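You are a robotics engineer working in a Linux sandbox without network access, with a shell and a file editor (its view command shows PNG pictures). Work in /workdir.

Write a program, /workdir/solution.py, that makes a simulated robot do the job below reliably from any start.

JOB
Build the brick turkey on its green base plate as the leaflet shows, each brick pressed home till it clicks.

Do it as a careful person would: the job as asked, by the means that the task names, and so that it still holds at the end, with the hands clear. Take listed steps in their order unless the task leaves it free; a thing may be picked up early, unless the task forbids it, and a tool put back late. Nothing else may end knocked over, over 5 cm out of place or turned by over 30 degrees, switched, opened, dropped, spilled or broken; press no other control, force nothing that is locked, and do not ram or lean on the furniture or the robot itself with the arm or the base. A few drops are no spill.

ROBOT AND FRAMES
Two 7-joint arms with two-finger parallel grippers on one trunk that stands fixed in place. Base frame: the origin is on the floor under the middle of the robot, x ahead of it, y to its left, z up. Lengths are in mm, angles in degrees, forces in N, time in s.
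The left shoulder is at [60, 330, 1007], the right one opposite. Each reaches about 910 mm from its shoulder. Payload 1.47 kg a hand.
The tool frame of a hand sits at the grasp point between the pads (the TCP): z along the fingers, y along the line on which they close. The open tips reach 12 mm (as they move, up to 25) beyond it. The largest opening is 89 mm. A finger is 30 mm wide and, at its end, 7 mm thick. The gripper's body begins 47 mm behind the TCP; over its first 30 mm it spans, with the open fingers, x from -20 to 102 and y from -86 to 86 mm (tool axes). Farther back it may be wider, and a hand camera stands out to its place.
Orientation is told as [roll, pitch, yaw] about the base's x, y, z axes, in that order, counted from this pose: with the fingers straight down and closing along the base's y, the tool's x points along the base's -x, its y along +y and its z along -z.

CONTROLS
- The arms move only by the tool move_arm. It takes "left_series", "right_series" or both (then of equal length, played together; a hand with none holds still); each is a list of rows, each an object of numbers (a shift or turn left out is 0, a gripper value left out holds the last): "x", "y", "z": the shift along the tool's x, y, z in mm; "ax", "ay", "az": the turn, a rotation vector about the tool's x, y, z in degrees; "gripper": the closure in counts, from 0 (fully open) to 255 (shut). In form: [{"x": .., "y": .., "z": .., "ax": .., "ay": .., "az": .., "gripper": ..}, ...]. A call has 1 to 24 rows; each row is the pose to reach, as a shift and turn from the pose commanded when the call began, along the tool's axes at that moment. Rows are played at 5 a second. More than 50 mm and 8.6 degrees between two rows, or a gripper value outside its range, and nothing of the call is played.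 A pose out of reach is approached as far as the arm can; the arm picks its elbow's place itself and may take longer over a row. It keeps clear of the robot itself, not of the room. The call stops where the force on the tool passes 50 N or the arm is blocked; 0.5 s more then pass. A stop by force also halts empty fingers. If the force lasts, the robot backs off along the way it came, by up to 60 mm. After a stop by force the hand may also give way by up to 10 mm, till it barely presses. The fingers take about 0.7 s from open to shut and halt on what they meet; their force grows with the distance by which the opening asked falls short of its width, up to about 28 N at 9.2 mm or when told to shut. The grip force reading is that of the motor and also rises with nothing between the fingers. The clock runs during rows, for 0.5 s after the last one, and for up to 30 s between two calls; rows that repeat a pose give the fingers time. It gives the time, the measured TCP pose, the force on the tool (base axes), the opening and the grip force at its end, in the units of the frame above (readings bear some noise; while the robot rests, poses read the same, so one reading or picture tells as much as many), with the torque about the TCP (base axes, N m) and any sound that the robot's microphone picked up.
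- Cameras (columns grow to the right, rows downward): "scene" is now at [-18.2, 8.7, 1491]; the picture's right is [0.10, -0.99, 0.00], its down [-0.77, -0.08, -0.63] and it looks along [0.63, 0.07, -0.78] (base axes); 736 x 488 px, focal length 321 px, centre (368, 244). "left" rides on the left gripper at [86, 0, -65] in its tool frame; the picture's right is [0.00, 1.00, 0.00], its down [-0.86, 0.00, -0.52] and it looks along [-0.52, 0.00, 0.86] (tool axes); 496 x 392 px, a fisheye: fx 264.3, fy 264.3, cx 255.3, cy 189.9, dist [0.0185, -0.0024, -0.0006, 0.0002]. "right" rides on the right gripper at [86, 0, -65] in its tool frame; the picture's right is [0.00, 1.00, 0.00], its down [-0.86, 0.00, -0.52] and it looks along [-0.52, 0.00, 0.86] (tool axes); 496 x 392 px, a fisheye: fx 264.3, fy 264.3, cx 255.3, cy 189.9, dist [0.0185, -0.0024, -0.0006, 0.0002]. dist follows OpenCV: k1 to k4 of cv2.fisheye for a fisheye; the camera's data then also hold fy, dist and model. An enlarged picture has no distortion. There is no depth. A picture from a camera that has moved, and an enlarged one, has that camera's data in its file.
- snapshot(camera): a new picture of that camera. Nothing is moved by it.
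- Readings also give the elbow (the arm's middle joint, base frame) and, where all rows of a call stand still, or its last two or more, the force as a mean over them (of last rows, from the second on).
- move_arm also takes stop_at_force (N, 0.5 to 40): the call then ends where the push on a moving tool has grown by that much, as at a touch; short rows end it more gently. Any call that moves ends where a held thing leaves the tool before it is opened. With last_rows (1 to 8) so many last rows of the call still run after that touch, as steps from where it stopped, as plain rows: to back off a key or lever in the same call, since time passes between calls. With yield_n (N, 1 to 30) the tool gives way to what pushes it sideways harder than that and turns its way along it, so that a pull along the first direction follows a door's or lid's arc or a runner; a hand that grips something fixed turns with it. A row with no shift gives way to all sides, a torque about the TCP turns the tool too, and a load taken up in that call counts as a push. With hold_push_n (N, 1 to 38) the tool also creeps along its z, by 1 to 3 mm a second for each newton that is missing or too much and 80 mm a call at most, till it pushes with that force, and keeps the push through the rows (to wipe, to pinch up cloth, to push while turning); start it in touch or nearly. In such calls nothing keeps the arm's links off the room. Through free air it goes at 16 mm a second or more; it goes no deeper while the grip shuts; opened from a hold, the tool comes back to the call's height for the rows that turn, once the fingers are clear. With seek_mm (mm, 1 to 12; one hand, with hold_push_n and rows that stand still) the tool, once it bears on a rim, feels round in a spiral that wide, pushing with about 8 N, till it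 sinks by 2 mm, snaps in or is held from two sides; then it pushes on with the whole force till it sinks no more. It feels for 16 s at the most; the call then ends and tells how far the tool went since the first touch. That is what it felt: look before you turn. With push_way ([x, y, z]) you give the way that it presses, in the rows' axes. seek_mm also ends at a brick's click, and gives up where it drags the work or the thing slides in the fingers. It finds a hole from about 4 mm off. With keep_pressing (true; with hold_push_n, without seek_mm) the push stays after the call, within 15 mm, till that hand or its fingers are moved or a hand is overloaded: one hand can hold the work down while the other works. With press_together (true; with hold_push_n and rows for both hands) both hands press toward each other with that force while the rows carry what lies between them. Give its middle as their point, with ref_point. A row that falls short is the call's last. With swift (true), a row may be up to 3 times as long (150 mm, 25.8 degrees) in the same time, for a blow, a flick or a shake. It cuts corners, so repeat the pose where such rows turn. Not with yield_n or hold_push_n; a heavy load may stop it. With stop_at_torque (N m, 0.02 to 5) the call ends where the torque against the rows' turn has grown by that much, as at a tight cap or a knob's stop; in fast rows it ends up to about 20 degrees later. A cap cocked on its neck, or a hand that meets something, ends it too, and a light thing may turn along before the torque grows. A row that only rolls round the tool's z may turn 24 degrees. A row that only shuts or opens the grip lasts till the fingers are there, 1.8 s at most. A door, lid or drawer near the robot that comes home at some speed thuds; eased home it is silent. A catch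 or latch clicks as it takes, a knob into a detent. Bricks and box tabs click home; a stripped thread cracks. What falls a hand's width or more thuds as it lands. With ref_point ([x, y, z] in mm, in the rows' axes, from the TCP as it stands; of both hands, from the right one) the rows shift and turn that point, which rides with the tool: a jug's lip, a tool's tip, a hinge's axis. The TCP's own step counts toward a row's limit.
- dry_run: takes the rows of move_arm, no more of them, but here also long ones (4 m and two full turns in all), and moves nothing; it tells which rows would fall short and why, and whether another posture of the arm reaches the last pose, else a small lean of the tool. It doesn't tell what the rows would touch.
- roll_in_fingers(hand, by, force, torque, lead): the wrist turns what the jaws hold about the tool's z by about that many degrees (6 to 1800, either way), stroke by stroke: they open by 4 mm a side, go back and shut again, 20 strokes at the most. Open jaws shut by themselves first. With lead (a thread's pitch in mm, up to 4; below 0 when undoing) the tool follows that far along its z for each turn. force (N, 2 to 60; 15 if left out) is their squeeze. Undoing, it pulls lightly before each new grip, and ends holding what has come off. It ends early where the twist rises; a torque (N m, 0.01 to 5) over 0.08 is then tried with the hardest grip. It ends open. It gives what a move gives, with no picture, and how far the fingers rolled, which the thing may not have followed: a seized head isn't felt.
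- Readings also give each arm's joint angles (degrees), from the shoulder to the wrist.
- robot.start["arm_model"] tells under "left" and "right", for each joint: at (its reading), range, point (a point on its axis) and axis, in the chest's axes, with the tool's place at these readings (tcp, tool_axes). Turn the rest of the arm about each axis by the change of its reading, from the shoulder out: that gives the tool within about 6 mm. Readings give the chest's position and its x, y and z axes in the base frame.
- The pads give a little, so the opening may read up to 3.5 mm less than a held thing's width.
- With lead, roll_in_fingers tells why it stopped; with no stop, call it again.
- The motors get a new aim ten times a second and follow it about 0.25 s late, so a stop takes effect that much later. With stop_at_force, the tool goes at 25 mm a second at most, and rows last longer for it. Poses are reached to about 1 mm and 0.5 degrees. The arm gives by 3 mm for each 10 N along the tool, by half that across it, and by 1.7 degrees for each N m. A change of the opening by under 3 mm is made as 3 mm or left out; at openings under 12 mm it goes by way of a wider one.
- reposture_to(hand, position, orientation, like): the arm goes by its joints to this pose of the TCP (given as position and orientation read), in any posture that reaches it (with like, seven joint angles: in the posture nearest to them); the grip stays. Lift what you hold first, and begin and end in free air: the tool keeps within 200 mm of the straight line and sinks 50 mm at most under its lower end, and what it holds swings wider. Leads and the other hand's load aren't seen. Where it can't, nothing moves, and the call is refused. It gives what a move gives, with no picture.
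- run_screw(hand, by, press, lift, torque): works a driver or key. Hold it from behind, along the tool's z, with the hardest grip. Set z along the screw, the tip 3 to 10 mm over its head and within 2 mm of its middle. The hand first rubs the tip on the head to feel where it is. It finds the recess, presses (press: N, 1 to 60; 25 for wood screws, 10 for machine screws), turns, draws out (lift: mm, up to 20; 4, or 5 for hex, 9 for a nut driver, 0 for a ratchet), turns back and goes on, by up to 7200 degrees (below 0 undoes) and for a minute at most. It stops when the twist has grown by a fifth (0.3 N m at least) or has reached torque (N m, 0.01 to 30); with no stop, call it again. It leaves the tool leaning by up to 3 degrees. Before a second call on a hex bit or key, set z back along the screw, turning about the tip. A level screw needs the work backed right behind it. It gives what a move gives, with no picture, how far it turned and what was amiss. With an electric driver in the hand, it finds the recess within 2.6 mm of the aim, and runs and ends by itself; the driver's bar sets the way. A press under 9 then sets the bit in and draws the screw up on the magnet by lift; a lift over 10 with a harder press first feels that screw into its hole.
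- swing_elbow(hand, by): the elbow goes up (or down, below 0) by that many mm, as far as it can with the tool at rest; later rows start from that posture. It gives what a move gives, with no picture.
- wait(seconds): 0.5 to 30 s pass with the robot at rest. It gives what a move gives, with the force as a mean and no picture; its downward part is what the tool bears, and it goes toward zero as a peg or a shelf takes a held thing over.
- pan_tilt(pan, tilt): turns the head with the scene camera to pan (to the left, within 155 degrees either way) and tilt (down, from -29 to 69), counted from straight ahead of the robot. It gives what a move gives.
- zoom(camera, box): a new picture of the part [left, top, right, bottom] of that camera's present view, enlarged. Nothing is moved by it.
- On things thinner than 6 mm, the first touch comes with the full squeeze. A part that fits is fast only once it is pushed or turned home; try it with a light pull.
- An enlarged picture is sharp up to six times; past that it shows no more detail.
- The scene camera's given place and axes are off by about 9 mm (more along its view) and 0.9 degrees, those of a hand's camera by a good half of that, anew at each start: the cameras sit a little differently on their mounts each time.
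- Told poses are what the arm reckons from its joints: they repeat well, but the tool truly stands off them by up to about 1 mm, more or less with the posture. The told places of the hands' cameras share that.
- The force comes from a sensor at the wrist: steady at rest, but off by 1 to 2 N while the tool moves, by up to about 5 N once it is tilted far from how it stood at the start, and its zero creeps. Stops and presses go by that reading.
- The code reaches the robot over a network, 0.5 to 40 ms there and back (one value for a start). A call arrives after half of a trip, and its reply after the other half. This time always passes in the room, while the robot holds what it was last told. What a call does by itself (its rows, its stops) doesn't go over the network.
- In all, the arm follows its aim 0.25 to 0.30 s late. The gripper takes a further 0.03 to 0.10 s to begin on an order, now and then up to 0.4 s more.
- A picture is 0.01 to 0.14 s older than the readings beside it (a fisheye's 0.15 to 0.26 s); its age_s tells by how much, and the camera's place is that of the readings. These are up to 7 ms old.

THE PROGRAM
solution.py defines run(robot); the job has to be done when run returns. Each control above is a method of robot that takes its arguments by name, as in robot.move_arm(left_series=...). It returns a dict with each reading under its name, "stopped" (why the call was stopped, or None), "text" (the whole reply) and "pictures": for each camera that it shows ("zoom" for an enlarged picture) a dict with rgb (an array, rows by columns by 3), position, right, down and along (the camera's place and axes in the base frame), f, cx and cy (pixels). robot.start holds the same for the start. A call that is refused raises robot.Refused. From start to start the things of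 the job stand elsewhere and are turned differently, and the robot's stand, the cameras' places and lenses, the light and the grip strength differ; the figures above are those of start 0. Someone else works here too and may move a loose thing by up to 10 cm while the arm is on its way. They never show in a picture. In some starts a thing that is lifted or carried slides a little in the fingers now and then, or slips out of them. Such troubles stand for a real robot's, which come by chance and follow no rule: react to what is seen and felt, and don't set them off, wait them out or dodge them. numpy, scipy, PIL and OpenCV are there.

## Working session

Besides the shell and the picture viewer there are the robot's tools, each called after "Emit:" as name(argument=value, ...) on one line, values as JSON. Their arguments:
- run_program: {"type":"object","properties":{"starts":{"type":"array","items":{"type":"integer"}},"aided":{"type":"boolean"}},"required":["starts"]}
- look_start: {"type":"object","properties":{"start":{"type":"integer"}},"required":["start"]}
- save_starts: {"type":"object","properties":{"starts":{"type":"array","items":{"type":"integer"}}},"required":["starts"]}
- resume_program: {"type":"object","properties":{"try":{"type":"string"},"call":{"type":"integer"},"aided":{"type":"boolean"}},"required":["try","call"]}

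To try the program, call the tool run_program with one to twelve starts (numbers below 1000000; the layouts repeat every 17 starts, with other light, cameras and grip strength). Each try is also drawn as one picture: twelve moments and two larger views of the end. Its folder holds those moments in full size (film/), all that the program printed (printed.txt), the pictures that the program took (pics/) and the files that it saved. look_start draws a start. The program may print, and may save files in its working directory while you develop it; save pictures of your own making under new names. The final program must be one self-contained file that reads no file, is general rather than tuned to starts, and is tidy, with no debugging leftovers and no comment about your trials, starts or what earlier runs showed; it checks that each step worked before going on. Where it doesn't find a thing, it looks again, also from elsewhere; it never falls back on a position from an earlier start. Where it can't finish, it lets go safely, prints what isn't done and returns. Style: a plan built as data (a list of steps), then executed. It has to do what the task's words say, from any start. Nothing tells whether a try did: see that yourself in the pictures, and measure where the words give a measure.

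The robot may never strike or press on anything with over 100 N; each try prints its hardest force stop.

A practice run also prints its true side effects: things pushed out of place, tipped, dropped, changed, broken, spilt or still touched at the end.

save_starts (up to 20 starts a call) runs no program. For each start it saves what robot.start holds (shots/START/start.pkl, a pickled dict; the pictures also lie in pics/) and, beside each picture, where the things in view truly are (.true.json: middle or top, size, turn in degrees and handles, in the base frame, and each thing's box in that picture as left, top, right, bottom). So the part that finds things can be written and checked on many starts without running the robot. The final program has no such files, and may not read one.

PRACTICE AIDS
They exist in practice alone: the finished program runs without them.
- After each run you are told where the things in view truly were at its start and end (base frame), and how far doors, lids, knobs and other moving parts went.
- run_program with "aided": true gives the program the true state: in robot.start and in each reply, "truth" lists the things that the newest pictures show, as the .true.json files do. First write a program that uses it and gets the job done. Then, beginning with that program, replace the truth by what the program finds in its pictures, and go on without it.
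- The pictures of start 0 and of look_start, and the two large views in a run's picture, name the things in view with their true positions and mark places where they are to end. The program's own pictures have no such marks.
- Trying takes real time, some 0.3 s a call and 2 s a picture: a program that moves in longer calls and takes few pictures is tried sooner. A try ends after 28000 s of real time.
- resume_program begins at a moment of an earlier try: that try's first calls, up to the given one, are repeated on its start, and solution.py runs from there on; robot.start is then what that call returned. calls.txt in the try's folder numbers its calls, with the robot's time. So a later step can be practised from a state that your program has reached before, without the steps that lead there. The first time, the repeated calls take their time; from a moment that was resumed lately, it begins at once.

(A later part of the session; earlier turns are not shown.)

```bash
cd /workdir && wc -l src/*.py && cat dev/build.sh
```

```text
   27 src/00_head.py
  161 src/10_geometry.py
   13 src/20_kinds.py
   44 src/25_plan.py
  128 src/30_view.py
  215 src/40_find.py
  247 src/45_bench.py
  227 src/50_arm.py
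   88 src/55_grips.py
  542 src/60_build.py
 1692 total
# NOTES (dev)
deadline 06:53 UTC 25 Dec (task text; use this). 
#!/bin/bash
# usage: build.sh [extra dev files appended]
cd /workdir; cat src/*.py "$@" > solution.py; python3 -m py_compile solution.py && wc -l solution.py
```

```bash
cd /workdir && cat src/00_head.py src/10_geometry.py src/20_kinds.py src/25_plan.py
```

```text
"""Builds the brick turkey of the leaflet on its green base plate.

Lengths are in mm, angles in degrees, forces in N, and poses are 4 x 4 matrices in the base frame.
"""
from collections import Counter
from contextlib import suppress
from dataclasses import dataclass
from functools import cache, cached_property
from itertools import product

import cv2
import numpy as np
from numpy.linalg import inv, norm
from scipy.linalg import eigvalsh
from scipy.optimize import least_squares
from scipy.spatial import ConvexHull
from scipy.spatial.distance import cdist
from scipy.spatial.transform import Rotation

PITCH, PLAY = 16.0, 0.3
BRICK_H, PLATE_H, SLOPE_LIP = 19.2, 6.4, 6.8
STUD_H, STUD_R, HOLE_R = 4.15, 4.6, 2.9
WALL, TUBE_R = 3.0, 6.55
TABLE_GUESS, MAT_THICKNESS = 750.0, 8.0
UP = np.array([0.0, 0.0, 1.0])


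# ---------------------------------------------------------------- poses

def pose(position=(0, 0, 0), yaw=0.0, tilt=(0, 0, 0)):
    """A 4 x 4 pose: turned by yaw about z, then by the rotation vector tilt (degrees)."""
    matrix = np.eye(4)
    turn = Rotation.from_rotvec(tilt, degrees=True) * Rotation.from_euler("z", yaw, degrees=True)
    matrix[:3, :3] = turn.as_matrix()
    matrix[:3, 3] = position
    return matrix


def apply(frame, points):
    return np.asarray(points) @ frame[:3, :3].T + frame[:3, 3]


def nudged(frame, change):
    """The frame shifted by change[:3] and turned about its origin by change[3:], in outer axes."""
    result = pose(tilt=change[3:]) @ frame
    result[:3, 3] = frame[:3, 3] + change[:3]
    return result


def raised(frame, height):
    return pose((0, 0, height)) @ frame


def difference(frame, reference):
    """The change that nudges reference into frame."""
    turn = Rotation.from_matrix(frame[:3, :3] @ reference[:3, :3].T).as_rotvec(degrees=True)
    return np.r_[frame[:3, 3] - reference[:3, 3], turn]


def yaw_of(frame):
    return np.degrees(np.arctan2(frame[1, 0] - frame[0, 1], frame[0, 0] + frame[1, 1]))


def tilt_of(frame):
    return np.degrees(np.arccos(np.clip(frame[2, 2], -1, 1)))


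def levelled(frame, height):
    return pose((*frame[:2, 3], height), yaw_of(frame))


def wrapped(angle):
    return (angle + 180) % 360 - 180


def heading(angle):
    return np.array([np.cos(np.radians(angle)), np.sin(np.radians(angle))])


# ---------------------------------------------------------------- shapes

class Solid:
    """A convex body."""

    def __init__(self, corners):
        self.corners = np.array(corners, float)
        self.planes = np.unique(ConvexHull(self.corners).equations.round(6), axis=0)

    @classmethod
    def box(cls, xs, ys, zs):
        return cls(list(product(xs, ys, zs)))

    def distance(self, points):
        """About how far the points lie outside; negative inside."""
        return (points @ self.planes[:, :3].T + self.planes[:, 3]).max(axis=1)

    def hides(self, points, eye):
        """Whether the sight lines from the points to the eye pass through the body."""
        start = points @ self.planes[:, :3].T + self.planes[:, 3] + 0.15
        rate = (eye - points) @ self.planes[:, :3].T
        crossing = -start / np.where(abs(rate) < 1e-9, 1e-9, rate)
        enter = np.where(rate < 0, crossing, 0).max(axis=1).clip(0)
        leave = np.where(rate >= 0, crossing, 1).min(axis=1)
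        return enter < leave


class Kind:
    """A kind of brick. Its origin is the middle of its underside, x runs along its length,
    and a slope falls toward +x."""

    def __init__(self, name, colour, length, width, height, form="box"):
        self.name, self.colour, self.height, self.form = name, colour, height, form
        self.half = np.array([length, width]) * PITCH / 2 - PLAY
        self.radius = self.half[0] if form == "round" else float(np.hypot(*self.half))
        self.period = 360 if form == "slope" else 90 if length == width else 180
        cells = [(np.arange(n) - (n - 1) / 2) * PITCH for n in (length, width)]
        self.studs = np.array([c for c in product(*cells) if form != "slope" or c[0] < 0])
        x, y = self.half
        if form == "round":
            outline = [(*(x * heading(a)), 0) for a in range(0, 360, 10)]
            depth = (0, 0, height)
        else:
            roof = [(x, SLOPE_LIP), (0, height)] if form == "slope" else [(x, height)]
            outline = [(a, -y, b) for a, b in [(-x, height), (-x, 0), (x, 0)] + roof]
            depth = (0, 2 * y, 0)
        outline, depth = np.array(outline, float), np.array(depth, float)
        self.body = Solid(np.r_[outline, outline + depth])
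        tops = [(*(stud + STUD_R * heading(a)), height + STUD_H) for stud in self.studs for a in range(0, 360, 90)]
        points = np.r_[self.body.corners, tops]
        self.hull = points[ConvexHull(points).vertices]
        edges = self._body_edges(outline, depth)
        rims = self._rims(self.studs, height + STUD_H, UP, STUD_R, HOLE_R)
        tubes = product(*[(row[1:] + row[:-1]) / 2 for row in cells])
        underside = self._rims(tubes, 0, -UP, TUBE_R, STUD_R)
        underside += [(point * np.r_[1 - WALL / self.half, 0], *rest) for point, *rest in edges if point[2] == 0]
        self.points, self.tangents, *self.faces = np.array(edges + rims + underside).transpose(1, 0, 2)
        self.detail = np.arange(len(self.points)) >= len(edges)
        self.surface = self.points[:len(edges + rims)]

    @staticmethod
    def _body_edges(outline, depth):
        """Points along the edges of a prism, each with its direction and its two faces' normals."""
        axis = depth / norm(depth)
        sides = np.roll(outline, -1, axis=0) - outline
        normals = np.cross(sides, axis) / norm(sides, axis=1)[:, None]
        normals *= np.sign(normals[0] @ (outline[0] - outline.mean(axis=0)))
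        edges = []
        for i, (corner, side, normal) in enumerate(zip(outline, sides, normals)):
            for start, line, other in ((corner, side, -axis), (corner + depth, side, axis),
                                       (corner, depth, normals[i - 1])):
                count = max(1, round(norm(line) / 2))
                edges += [(start + line * (k + 0.5) / count, line / norm(line), normal, other)
                          for k in range(count)]
        return edges

    @staticmethod
    def _rims(centres, level, normal, outer, inner):
        """The same for the ends of hollow studs or tubes."""
        rims = []
        for centre, (radius, facing, count) in product(centres, ((outer, 1, 12), (inner, -1, 8))):
            for angle in np.arange(count) * 360 / count:
                out = np.r_[heading(angle), 0]
                rims.append((np.r_[centre, level] + radius * out, np.cross(UP, out), normal, facing * out))
        return rims

    def distinct(self, tilts):
        """Those of the tilts that no symmetry of the brick turns into one another. A round brick
        may have rolled on from there."""
        tilts = [t for t in tilts if np.degrees(np.arctan2(t[1], t[0])).round() % 360 < self.period]
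        rolls = (22, 45, 67) if self.form == "round" else ()
        return tilts + [apply(pose(yaw=roll), t) for t, roll in product(tilts, rolls) if 45 < norm(t) < 180]

    def facing(self, eye):
        """Which edge points show as an edge from this eye: creases that face it, and outlines.
        Studs and tubes don't, at a grazing angle."""
        sight = eye - self.points
        a, b = ((sight * normal).sum(axis=1) > 0 for normal in self.faces)
        crease = (self.faces[0] * self.faces[1]).sum(axis=1) < 0.9
        return np.where(crease, a | b, a ^ b) & ~(self.detail & (abs(sight[:, 2]) < 0.3 * norm(sight, axis=1)))

    def hides(self, points, eye):
        hidden = self.body.hides(points, eye)
        for level in (self.height + STUD_H, self.height + STUD_H / 2):
            share = (level - points[:, 2]) / (eye[2] - points[:, 2])
            through = points[:, :2] + share[:, None] * (eye[:2] - points[:, :2])
            near = cdist(through, self.studs).min(axis=1) < STUD_R + 0.3
            hidden |= near & (share > 1e-3) & (share < 1)
        return hidden


BASE = Kind("green base plate", "green", 8, 6, PLATE_H)
ORANGE_PLATE = Kind("orange 2x4 plate", "orange", 4, 2, PLATE_H)
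ORANGE_4 = Kind("orange 2x4 brick", "orange", 4, 2, BRICK_H)
BROWN_4 = Kind("brown 2x4 brick", "brown", 4, 2, BRICK_H)
BROWN_2 = Kind("brown 2x2 brick", "brown", 2, 2, BRICK_H)
RED_3 = Kind("red 2x3 brick", "red", 3, 2, BRICK_H)
RED_2 = Kind("red 2x2 brick", "red", 2, 2, BRICK_H)
YELLOW_4 = Kind("yellow 2x4 brick", "yellow", 4, 2, BRICK_H)
YELLOW_SLOPE = Kind("yellow sloped brick", "yellow", 2, 2, BRICK_H, "slope")
YELLOW_PLATE = Kind("yellow 2x3 plate", "yellow", 3, 2, PLATE_H)
BLACK_ROUND = Kind("black round brick", "black", 2, 2, BRICK_H, "round")


# ---------------------------------------------------------------- the plan

@dataclass(frozen=True)
class Step:
    """One brick of the leaflet. The base plate's x runs along its length and its y toward the tail."""
    number: int                     # the leaflet's step
    kind: Kind
    centre: tuple                   # in studs from the middle of the plate
    level: float                    # of its underside, above the plate
    turn: float = 0
    hand_turns: tuple = (0, 180)    # the ways that the hand may stand over the plate
    hand_shift: tuple = (0, 0)      # off the brick's middle: over its support, and clear of its neighbours
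    away: tuple = (0, 0)            # the side on which it comes down clear of its neighbours
    force: float = 28.0             # less where it would lever the tail off, or a thin plate would slide

    @property
    def place(self):
        return pose((*(PITCH * np.array(self.centre)), BASE.height + self.level), self.turn)

    def __str__(self):
        return f"step {self.number} ({self.kind.name})"


FRONT = (90,)
PLAN = [
    Step(2, ORANGE_PLATE, (0, -2), 0),
    Step(3, BROWN_4, (0, 0), 0, hand_turns=FRONT, away=(0, 1)),
    Step(3, BROWN_4, (0, 2), 0, hand_turns=(90, 270), away=(0, 1)),
    Step(4, RED_3, (-1.5, 2), BRICK_H, hand_shift=(5, 0)),
    Step(4, RED_3, (1.5, 2), BRICK_H, hand_shift=(-5, 0), away=(1, 0)),
    Step(5, BROWN_4, (0, 0), BRICK_H, hand_turns=FRONT, hand_shift=(0, -3), away=(0, -1)),
    Step(6, ORANGE_4, (-2, 2), 2 * BRICK_H, hand_shift=(6, 0)),
    Step(6, ORANGE_4, (2, 2), 2 * BRICK_H, hand_shift=(-6, 0), away=(1, 0)),
    Step(7, YELLOW_4, (0, 2), 3 * BRICK_H),
    Step(7, YELLOW_SLOPE, (-3, 2), 3 * BRICK_H, turn=180, hand_shift=(-2, 0), away=(-1, 0), force=19),
    Step(7, YELLOW_SLOPE, (3, 2), 3 * BRICK_H, hand_shift=(2, 0), away=(1, 0), force=19),
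    Step(8, RED_2, (0, 0), 2 * BRICK_H, hand_turns=FRONT, hand_shift=(0, -5), away=(0, -1)),
    Step(9, YELLOW_PLATE, (0, -0.5), 3 * BRICK_H, turn=90, hand_turns=FRONT, hand_shift=(0, 6), away=(0, -1),
         force=17),
    Step(10, BROWN_2, (0, 0), 3 * BRICK_H + PLATE_H, hand_turns=FRONT, hand_shift=(0, -3), away=(0, -1)),
    Step(11, BLACK_ROUND, (0, 0), 4 * BRICK_H + PLATE_H, hand_turns=FRONT),
]
```

```bash
cd /workdir && cat src/30_view.py src/40_find.py
```

```text
# ---------------------------------------------------------------- pictures

EDGE_CONTRAST = 0.025


def camera_frame(picture):
    """The camera's told pose: x to the right, y down and z ahead."""
    frame = pose(picture["position"])
    axes = np.c_[picture["right"], picture["down"], picture["along"]]
    frame[:3, :3] = Rotation.from_matrix(axes).as_matrix()
    return frame


class View:
    """An undistorted picture with its camera, whose told pose is put right by correction."""

    def __init__(self, picture, correction=np.eye(4)):
        self.told = camera_frame(picture)
        self.frame = self.told @ correction
        self.focal = picture["f"]
        self.centre = np.array([picture["cx"], picture["cy"]]) - 0.5
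        self.rgb = picture["rgb"].astype(np.float32)
        self.size = np.array(self.rgb.shape[1::-1])
        smooth = cv2.GaussianBlur(self.rgb, (0, 0), 0.7)
        self.slopes = [cv2.Sobel(smooth, cv2.CV_32F, *d, scale=1 / 8) for d in ((1, 0), (0, 1))]
        self.level = cv2.GaussianBlur(norm(self.rgb, axis=2), (0, 0), 4) + 25

    @property
    def eye(self):
        return self.frame[:3, 3]

    def project(self, points, frame=None):
        local = apply(inv(self.frame if frame is None else frame), points)
        return self.centre + self.focal * local[..., :2] / np.maximum(local[..., 2:], 1)

    def contains(self, pixels, margin=3):
        return ((pixels > margin) & (pixels < self.size - 1 - margin)).all(axis=-1)

    def scale(self, point):
        """Pixels to the mm at this point."""
        return self.focal / max(1, (point - self.eye) @ self.frame[:3, 2])

    def edges_across(self, pixels, normals, reach):
        """The edges that lines through the pixels cross: their offsets and their strengths (0..1)."""
        steps = np.arange(-np.ceil(reach) - 1, np.ceil(reach) + 2)
        line = (pixels[:, None] + steps[:, None] * normals[:, None]).astype(np.float32)
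        dx, dy = (cv2.remap(slope, line, None, cv2.INTER_LINEAR) for slope in self.slopes)
        nx, ny = normals.T[:, :, None, None]
        across, along = norm(dx * nx + dy * ny, axis=2), norm(dx * ny - dy * nx, axis=2)
        before, here, after = across[:, :-2], across[:, 1:-1], across[:, 2:]
        peak = (here > before) & (here >= after)
        offsets = steps[1:-1] + peak * 0.5 * (after - before) / np.maximum(2 * here - before - after, 1e-6)
        level = cv2.remap(self.level, pixels[:, None].astype(np.float32), None, cv2.INTER_LINEAR,
                          borderMode=cv2.BORDER_REPLICATE)
        contrast = (peak * (here - 1.5 * along[:, 1:-1]).clip(0) / level) ** 2
        return offsets, contrast / (contrast + EDGE_CONTRAST ** 2)


def hidden_by(shapes, points, eye):
    """Which points lie behind one of the shapes, each a (shape, pose)."""
    hidden = np.zeros(len(points), bool)
    for shape, place in shapes:
        back = inv(place)
        hidden |= shape.hides(apply(back, points), apply(back, eye))
    return hidden


class Outline:
    """The edges that a view should show of a rigid group of parts, each a (kind, pose in the group)."""

    def __init__(self, view, parts, frame, blinds=()):
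        """blinds are (shape, pose in the base frame) of other things that may be in the way."""
        self.view = view
        columns = []
        for kind, place in parts:
            facing = kind.facing(apply(inv(frame @ place), view.eye))
            columns.append((apply(place, kind.points[facing]), kind.tangents[facing] @ place[:3, :3].T,
                            kind.detail[facing]))
        columns = [np.concatenate(column) for column in zip(*columns)]
        points = apply(frame, columns[0])
        in_front = ~hidden_by([(kind, frame @ place) for kind, place in parts], points, view.eye)
        exposed = in_front & ~hidden_by(blinds, points, view.eye)
        shown = exposed & view.contains(view.project(points))
        self.in_view = shown.sum() > max(0.9 * exposed.sum(), 0.5 * in_front.sum())
        self.points, self.tangents, self.detail = (column[shown] for column in columns)

    def match(self, frame, blur, which=slice(None)):
        """For each point: its pixel and normal, the offset of the picture's edge, and a weight."""
        points = self.points[which]
        pixels = self.view.project(apply(frame, points))
        ahead = self.view.project(apply(frame, points + 0.1 * self.tangents[which])) - pixels
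        normals = ahead[:, ::-1] * [1, -1] / np.maximum(norm(ahead, axis=1), 1e-9)[:, None]
        offsets, strengths = self.view.edges_across(pixels, normals, 2.5 * blur)
        chances = strengths * np.exp(-0.5 * (offsets / blur) ** 2)
        total = chances.sum(axis=1)
        return pixels, normals, (chances * offsets).sum(axis=1) / (total + 1e-9), total / (total + 0.25)

    def fit(self, frame, prior, spread, blurs):
        """Draws the pose onto the picture's edges, from coarse to fine (blurs, in mm), while it
        is held to the prior with the given spread in each of its six coordinates."""
        scale = self.view.scale(frame[:3, 3])
        stiffness = np.diag(1 / np.square(spread))
        for blur in blurs:
            which = ~self.detail if blur > 1.3 else np.ones(len(self.points), bool)
            if which.sum() < 8:
                continue
            blur = max(blur * scale, 0.7)
            for _ in range(3):
                pixels, normals, offsets, weights = self.match(frame, blur, which)
                moved = (self.view.project(apply(nudged(frame, 0.01 * d), self.points[which]))
                         for d in np.eye(6))
                rates = np.array([((m - pixels) * normals).sum(axis=1) / 0.01 for m in moved]).T
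                weighted = rates.T * weights / blur ** 2
                pull = weighted @ offsets + stiffness @ difference(prior, frame)
                frame = nudged(frame, np.linalg.solve(weighted @ rates + stiffness, pull))
        return frame

    def support(self, frame, which=slice(None)):
        """The share of the edges that the picture bears out. It is little more than that in the
        worst direction, so that a few parallel lines don't pass for a brick."""
        if len(self.points[which]) < 8:
            return 0.0
        blur = max(0.3 * self.view.scale(frame[:3, 3]), 0.7)
        _, normals, _, weights = self.match(frame, blur, which)
        worst = eigvalsh((normals.T * weights) @ normals, normals.T @ normals + 1e-6 * np.eye(2))[0]
        return float(min(weights.mean(), worst + 0.15) / 0.8)


# ---------------------------------------------------------------- finding things

# Ranges of hue, saturation and brightness, with the mat taken as white.
COLOURS = {
    "green": ((100, 170), (0.35, 1.0), (0.15, 2.0)),
    "red": ((-15, 12), (0.55, 1.0), (0.20, 2.0)),
    "orange": ((13, 31), (0.73, 1.0), (0.33, 2.0)),
    "yellow": ((32, 55), (0.68, 1.0), (0.33, 2.0)),
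    "brown": ((5, 36), (0.16, 0.73), (0.10, 0.52)),
    "black": ((-60, 300), (0.00, 0.33), (0.00, 0.3)),
    "white": ((-60, 300), (0.00, 0.13), (0.62, 2.0)),
}
SURELY_SEEN, CLEARLY_SEEN, FAIRLY_SEEN, BARELY_SEEN = 0.85, 0.68, 0.64, 0.52
COARSE, MEDIUM, FINE = (3, 2, 1.4), (1, 0.6), (0.4, 0.3)


def corners_of(parts, frame):
    return np.concatenate([apply(frame @ place, kind.hull) for kind, place in parts])


class Sighting:
    """A group of parts fitted to a view, starting from a guess that is good to a few mm."""

    def __init__(self, view, parts, guess, spread, blinds=()):
        self.view, self.parts = view, parts
        outline = Outline(view, parts, guess, blinds)
        fits = [outline.fit(guess, guess, spread, blurs) for blurs in (COARSE + MEDIUM, MEDIUM)]
        rough = max(fits, key=outline.support)
        self.outline = Outline(view, parts, rough, blinds)
        self.frame = self.outline.fit(rough, guess, spread, FINE)
        self.support = self.outline.support(self.frame)
        self.body_support = self.outline.support(self.frame, ~self.outline.detail)

    @property
    def evidence(self):
        """Grows with the length of the edges that the picture bears out, less those it doesn't."""
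        return len(self.outline.points) * (self.support - 0.5)

    @property
    def corners(self):
        return corners_of(self.parts, self.frame)

    def steadied(self, expected, tilt_limit, height_limit=0.0):
        """The pose fitted anew with the expected tilt and height, as far as they lie within these
        limits of what was seen: a picture tells them less well than the rest."""
        change = difference(self.frame, expected)
        if norm(change[3:5]) > tilt_limit:
            return self.frame
        free = np.array([1, 1, abs(change[2]) > height_limit, 0, 0, 1])
        guess = nudged(expected, change * free)
        return self.outline.fit(guess, guess, np.where(free, 3, 0.03), MEDIUM + FINE)


class Chart:
    """A view redrawn from above, at one cell to the mm, on the level plane through centre."""

    def __init__(self, view, centre, reach):
        self.view, self.level = view, centre[2]
        self.corner = centre[:2] - reach
        self.places = np.mgrid[:2 * reach[0] + 1, :2 * reach[1] + 1].transpose(1, 2, 0) + self.corner
        pixels = view.project(np.insert(self.places, 2, self.level, axis=2)).astype(np.float32)
        self.seen = view.contains(pixels)
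        smooth = cv2.GaussianBlur(view.rgb, (0, 0), 0.5 * max(1, view.scale(centre)))
        self.rgb = cv2.remap(smooth, pixels, None, cv2.INTER_LINEAR, borderMode=cv2.BORDER_REPLICATE)

    @cached_property
    def edges(self):
        """For each of eight directions, how strong an edge runs that way at or beside each cell."""
        dx, dy = np.gradient(self.rgb, axis=(0, 1))
        level = cv2.GaussianBlur(norm(self.rgb, axis=2), (0, 0), 3) + 25
        layers = []
        for tx, ty in (heading(22.5 * i).astype(np.float32) for i in range(8)):
            across, along = norm(dx * ty - dy * tx, axis=2), norm(dx * tx + dy * ty, axis=2)
            contrast = ((across - 1.5 * along).clip(0) / level) ** 2
            strength = self.seen * contrast / (contrast + (2 * EDGE_CONTRAST) ** 2)
            layers.append(cv2.GaussianBlur(cv2.dilate(strength, np.ones((2, 2))), (0, 0), 0.7))
        return np.array(layers)

    @cached_property
    def hsv(self):
        pixels = self.rgb[self.seen]
        white = np.median(pixels[pixels[:, 2] >= np.percentile(pixels[:, 2], 88)], axis=0)
        hsv = cv2.cvtColor(self.rgb / white, cv2.COLOR_RGB2HSV)
        hsv[..., 0] = (hsv[..., 0] + 60) % 360 - 60
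        return hsv

    def coloured(self, colour):
        low, high = np.transpose(COLOURS[colour])
        return self.seen & ((self.hsv >= low) & (self.hsv <= high)).all(axis=2)

    def covered(self, points, margin=0):
        """The cells behind the convex hull of the points, and within margin of it."""
        mask = np.zeros(self.seen.shape, np.uint8)
        hull = cv2.convexHull(self.cells(points)[:, ::-1].round().astype(np.int32))
        cv2.fillConvexPoly(mask, hull, 1)
        if margin:
            cv2.polylines(mask, [hull], True, 1, 2 * margin)
        return mask > 0

    def cells(self, points):
        """Where the points appear on the chart."""
        eye = self.view.eye
        return eye[:2] + (self.level - eye[2]) / (points[:, 2:] - eye[2]) * (points[:, :2] - eye[:2]) - self.corner

    def search(self, parts, frames, shifts, blinds=(), count=3):
        """Tries each frame at each shift, and gives the poses whose edges match best."""
        results = []
        for frame in frames:
            outline = Outline(self.view, parts, frame, blinds)
            pick = slice(None, None, 1 + len(outline.points) // 400)
            points, tangents = outline.points[pick], outline.tangents[pick]
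            if len(points) < 20:
                continue
            cells = self.cells(apply(frame, points))
            ahead = self.cells(apply(frame, points + tangents)) - cells
            direction = np.round(np.arctan2(ahead[:, 1], ahead[:, 0]) * 8 / np.pi).astype(int) % 8
            at = (np.round(cells).astype(int) + shifts[:, None]).clip(0, np.array(self.seen.shape) - 1)
            scores = self.edges[direction, at[..., 0], at[..., 1]].mean(axis=1)
            results.append((scores.max(), pose((*shifts[scores.argmax()], 0)) @ frame))
        return [frame for _, frame in sorted(results, key=lambda result: -result[0])[:count]]


def turned(frame, turns):
    return [nudged(frame, np.array([0, 0, 0, 0, 0, turn])) for turn in turns]


def disc(radius):
    return np.array([s for s in product(range(-radius, radius + 1, 2), repeat=2) if np.hypot(*s) <= radius])


def spot(view, parts, guesses, radius, spread, blinds=()):
    """The best sighting of the parts within radius of one of the guesses, or None."""
    size = int(radius + parts[0][0].radius + 45)
    chart = Chart(view, apply(guesses[0], (0, 0, parts[0][0].height)), (size, size))
    frames = guesses[:1] + chart.search(parts, guesses, disc(radius), blinds)
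    best = max((Sighting(view, parts, frame, spread, blinds) for frame in frames), key=lambda s: s.support)
    return best if min(best.support, best.body_support) > BARELY_SEEN else None


def calibrate(sightings, frame, frame_spread, camera_spread):
    """The correction of a camera's told pose, and the pose of one thing, that agree best with
    its sightings of that thing. Also gives the mean misfit in pixels."""
    seen = []
    for sighting in sightings:
        view, outline = sighting.view, sighting.outline
        pixels, normals, offsets, weights = outline.match(sighting.frame, max(0.7, 0.3 * view.scale(frame[:3, 3])))
        seen.append((view, outline.points, pixels + normals * offsets[:, None], normals * np.sqrt(weights)[:, None]))

    def misfits(x):
        correction, placed = nudged(np.eye(4), x[:6]), nudged(frame, x[6:])
        return np.concatenate([((view.project(apply(placed, points), view.told @ correction) - pixels)
                                * normals).sum(axis=1) for view, points, pixels, normals in seen])

    spread = np.r_[camera_spread, frame_spread]
    x = least_squares(lambda x: np.r_[misfits(x * spread) / 5, x], np.zeros(12)).x * spread
    return nudged(np.eye(4), x[:6]), nudged(frame, x[6:]), float(abs(misfits(x)).mean())


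def share(mask, width):
    """How much of the square round each cell is set."""
    return cv2.blur(mask.astype(np.float32), (width, width))


def largest_patch(mask):
    count, labels, stats, _ = cv2.connectedComponentsWithStats((share(mask, 7) > 0.7).astype(np.uint8))
    return labels == 1 + stats[1:, cv2.CC_STAT_AREA].argmax() if count > 1 else np.zeros_like(mask)


def resting(kind, place, yaw, tilt):
    """The pose of a brick that is tilted and turned so, and rests on the place."""
    frame = pose(yaw=yaw) @ pose(tilt=tilt)
    corners = apply(frame, kind.hull)
    frame[:3, 3] = place - np.r_[apply(frame, (0, 0, kind.height / 2))[:2], corners[:, 2].min()]
    return frame


UPRIGHT = [(0, 0, 0)]
LEANING = [(*(18 * heading(angle)), 0) for angle in range(0, 360, 90)]
TUMBLED = [(*(tilt * heading(angle)), 0) for tilt in (55, 90, 132) for angle in range(0, 360, 90)] + [(180, 0, 0)]


def identify(chart, kinds, tilts, place, shifts, blinds):
    """Sightings of bricks of these kinds, with these tilts, near the place."""
    sightings = []
    for kind in kinds:
        parts, yaws = [(kind, np.eye(4))], range(0, kind.period if tilts is UPRIGHT else 360, 10)
        frames = [resting(kind, place, yaw, tilt) for yaw, tilt in product(yaws, kind.distinct(tilts))]
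        sightings += [Sighting(chart.view, parts, frame, (8, 8, 4, 8, 8, 10), blinds)
                      for frame in chart.search(parts, frames, shifts, blinds)]
    return [sighting for sighting in sightings if sighting.outline.in_view]


def find_bricks(chart, kinds, tilts, level, free, blinds):
    """Sightings of loose bricks at the patches of their colours on the free cells of the chart."""
    found = []
    for colour in COLOURS:
        candidates = [kind for kind in kinds if kind.colour == colour]
        left = chart.coloured(colour) & free
        while candidates and (filled := share(left, 23)).max() > 0.5:
            peak = np.array(np.unravel_index(filled.argmax(), filled.shape))
            shifts = np.argwhere(filled[::2, ::2] > 0.35) * 2 - peak
            place = np.r_[peak + chart.corner, level]
            sightings = identify(chart, candidates, tilts, place, shifts[norm(shifts, axis=1) < 32], blinds)
            for sighting in sightings:
                inside, rim = chart.covered(sighting.corners), chart.covered(sighting.corners, 6)
                spill = left[rim & ~chart.covered(sighting.corners, 1)].mean()
                sighting.support -= 0.3 * max(0, spill - 0.1) + 0.3 * max(0, 0.5 - left[inside].mean())
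            left &= norm(chart.places - place[:2], axis=2) > 22
            best = max(sightings, key=lambda sighting: sighting.evidence, default=None)
            if best and best.support > BARELY_SEEN:
                found.append(best)
                left &= ~chart.covered(best.corners, 4)
    return found
```

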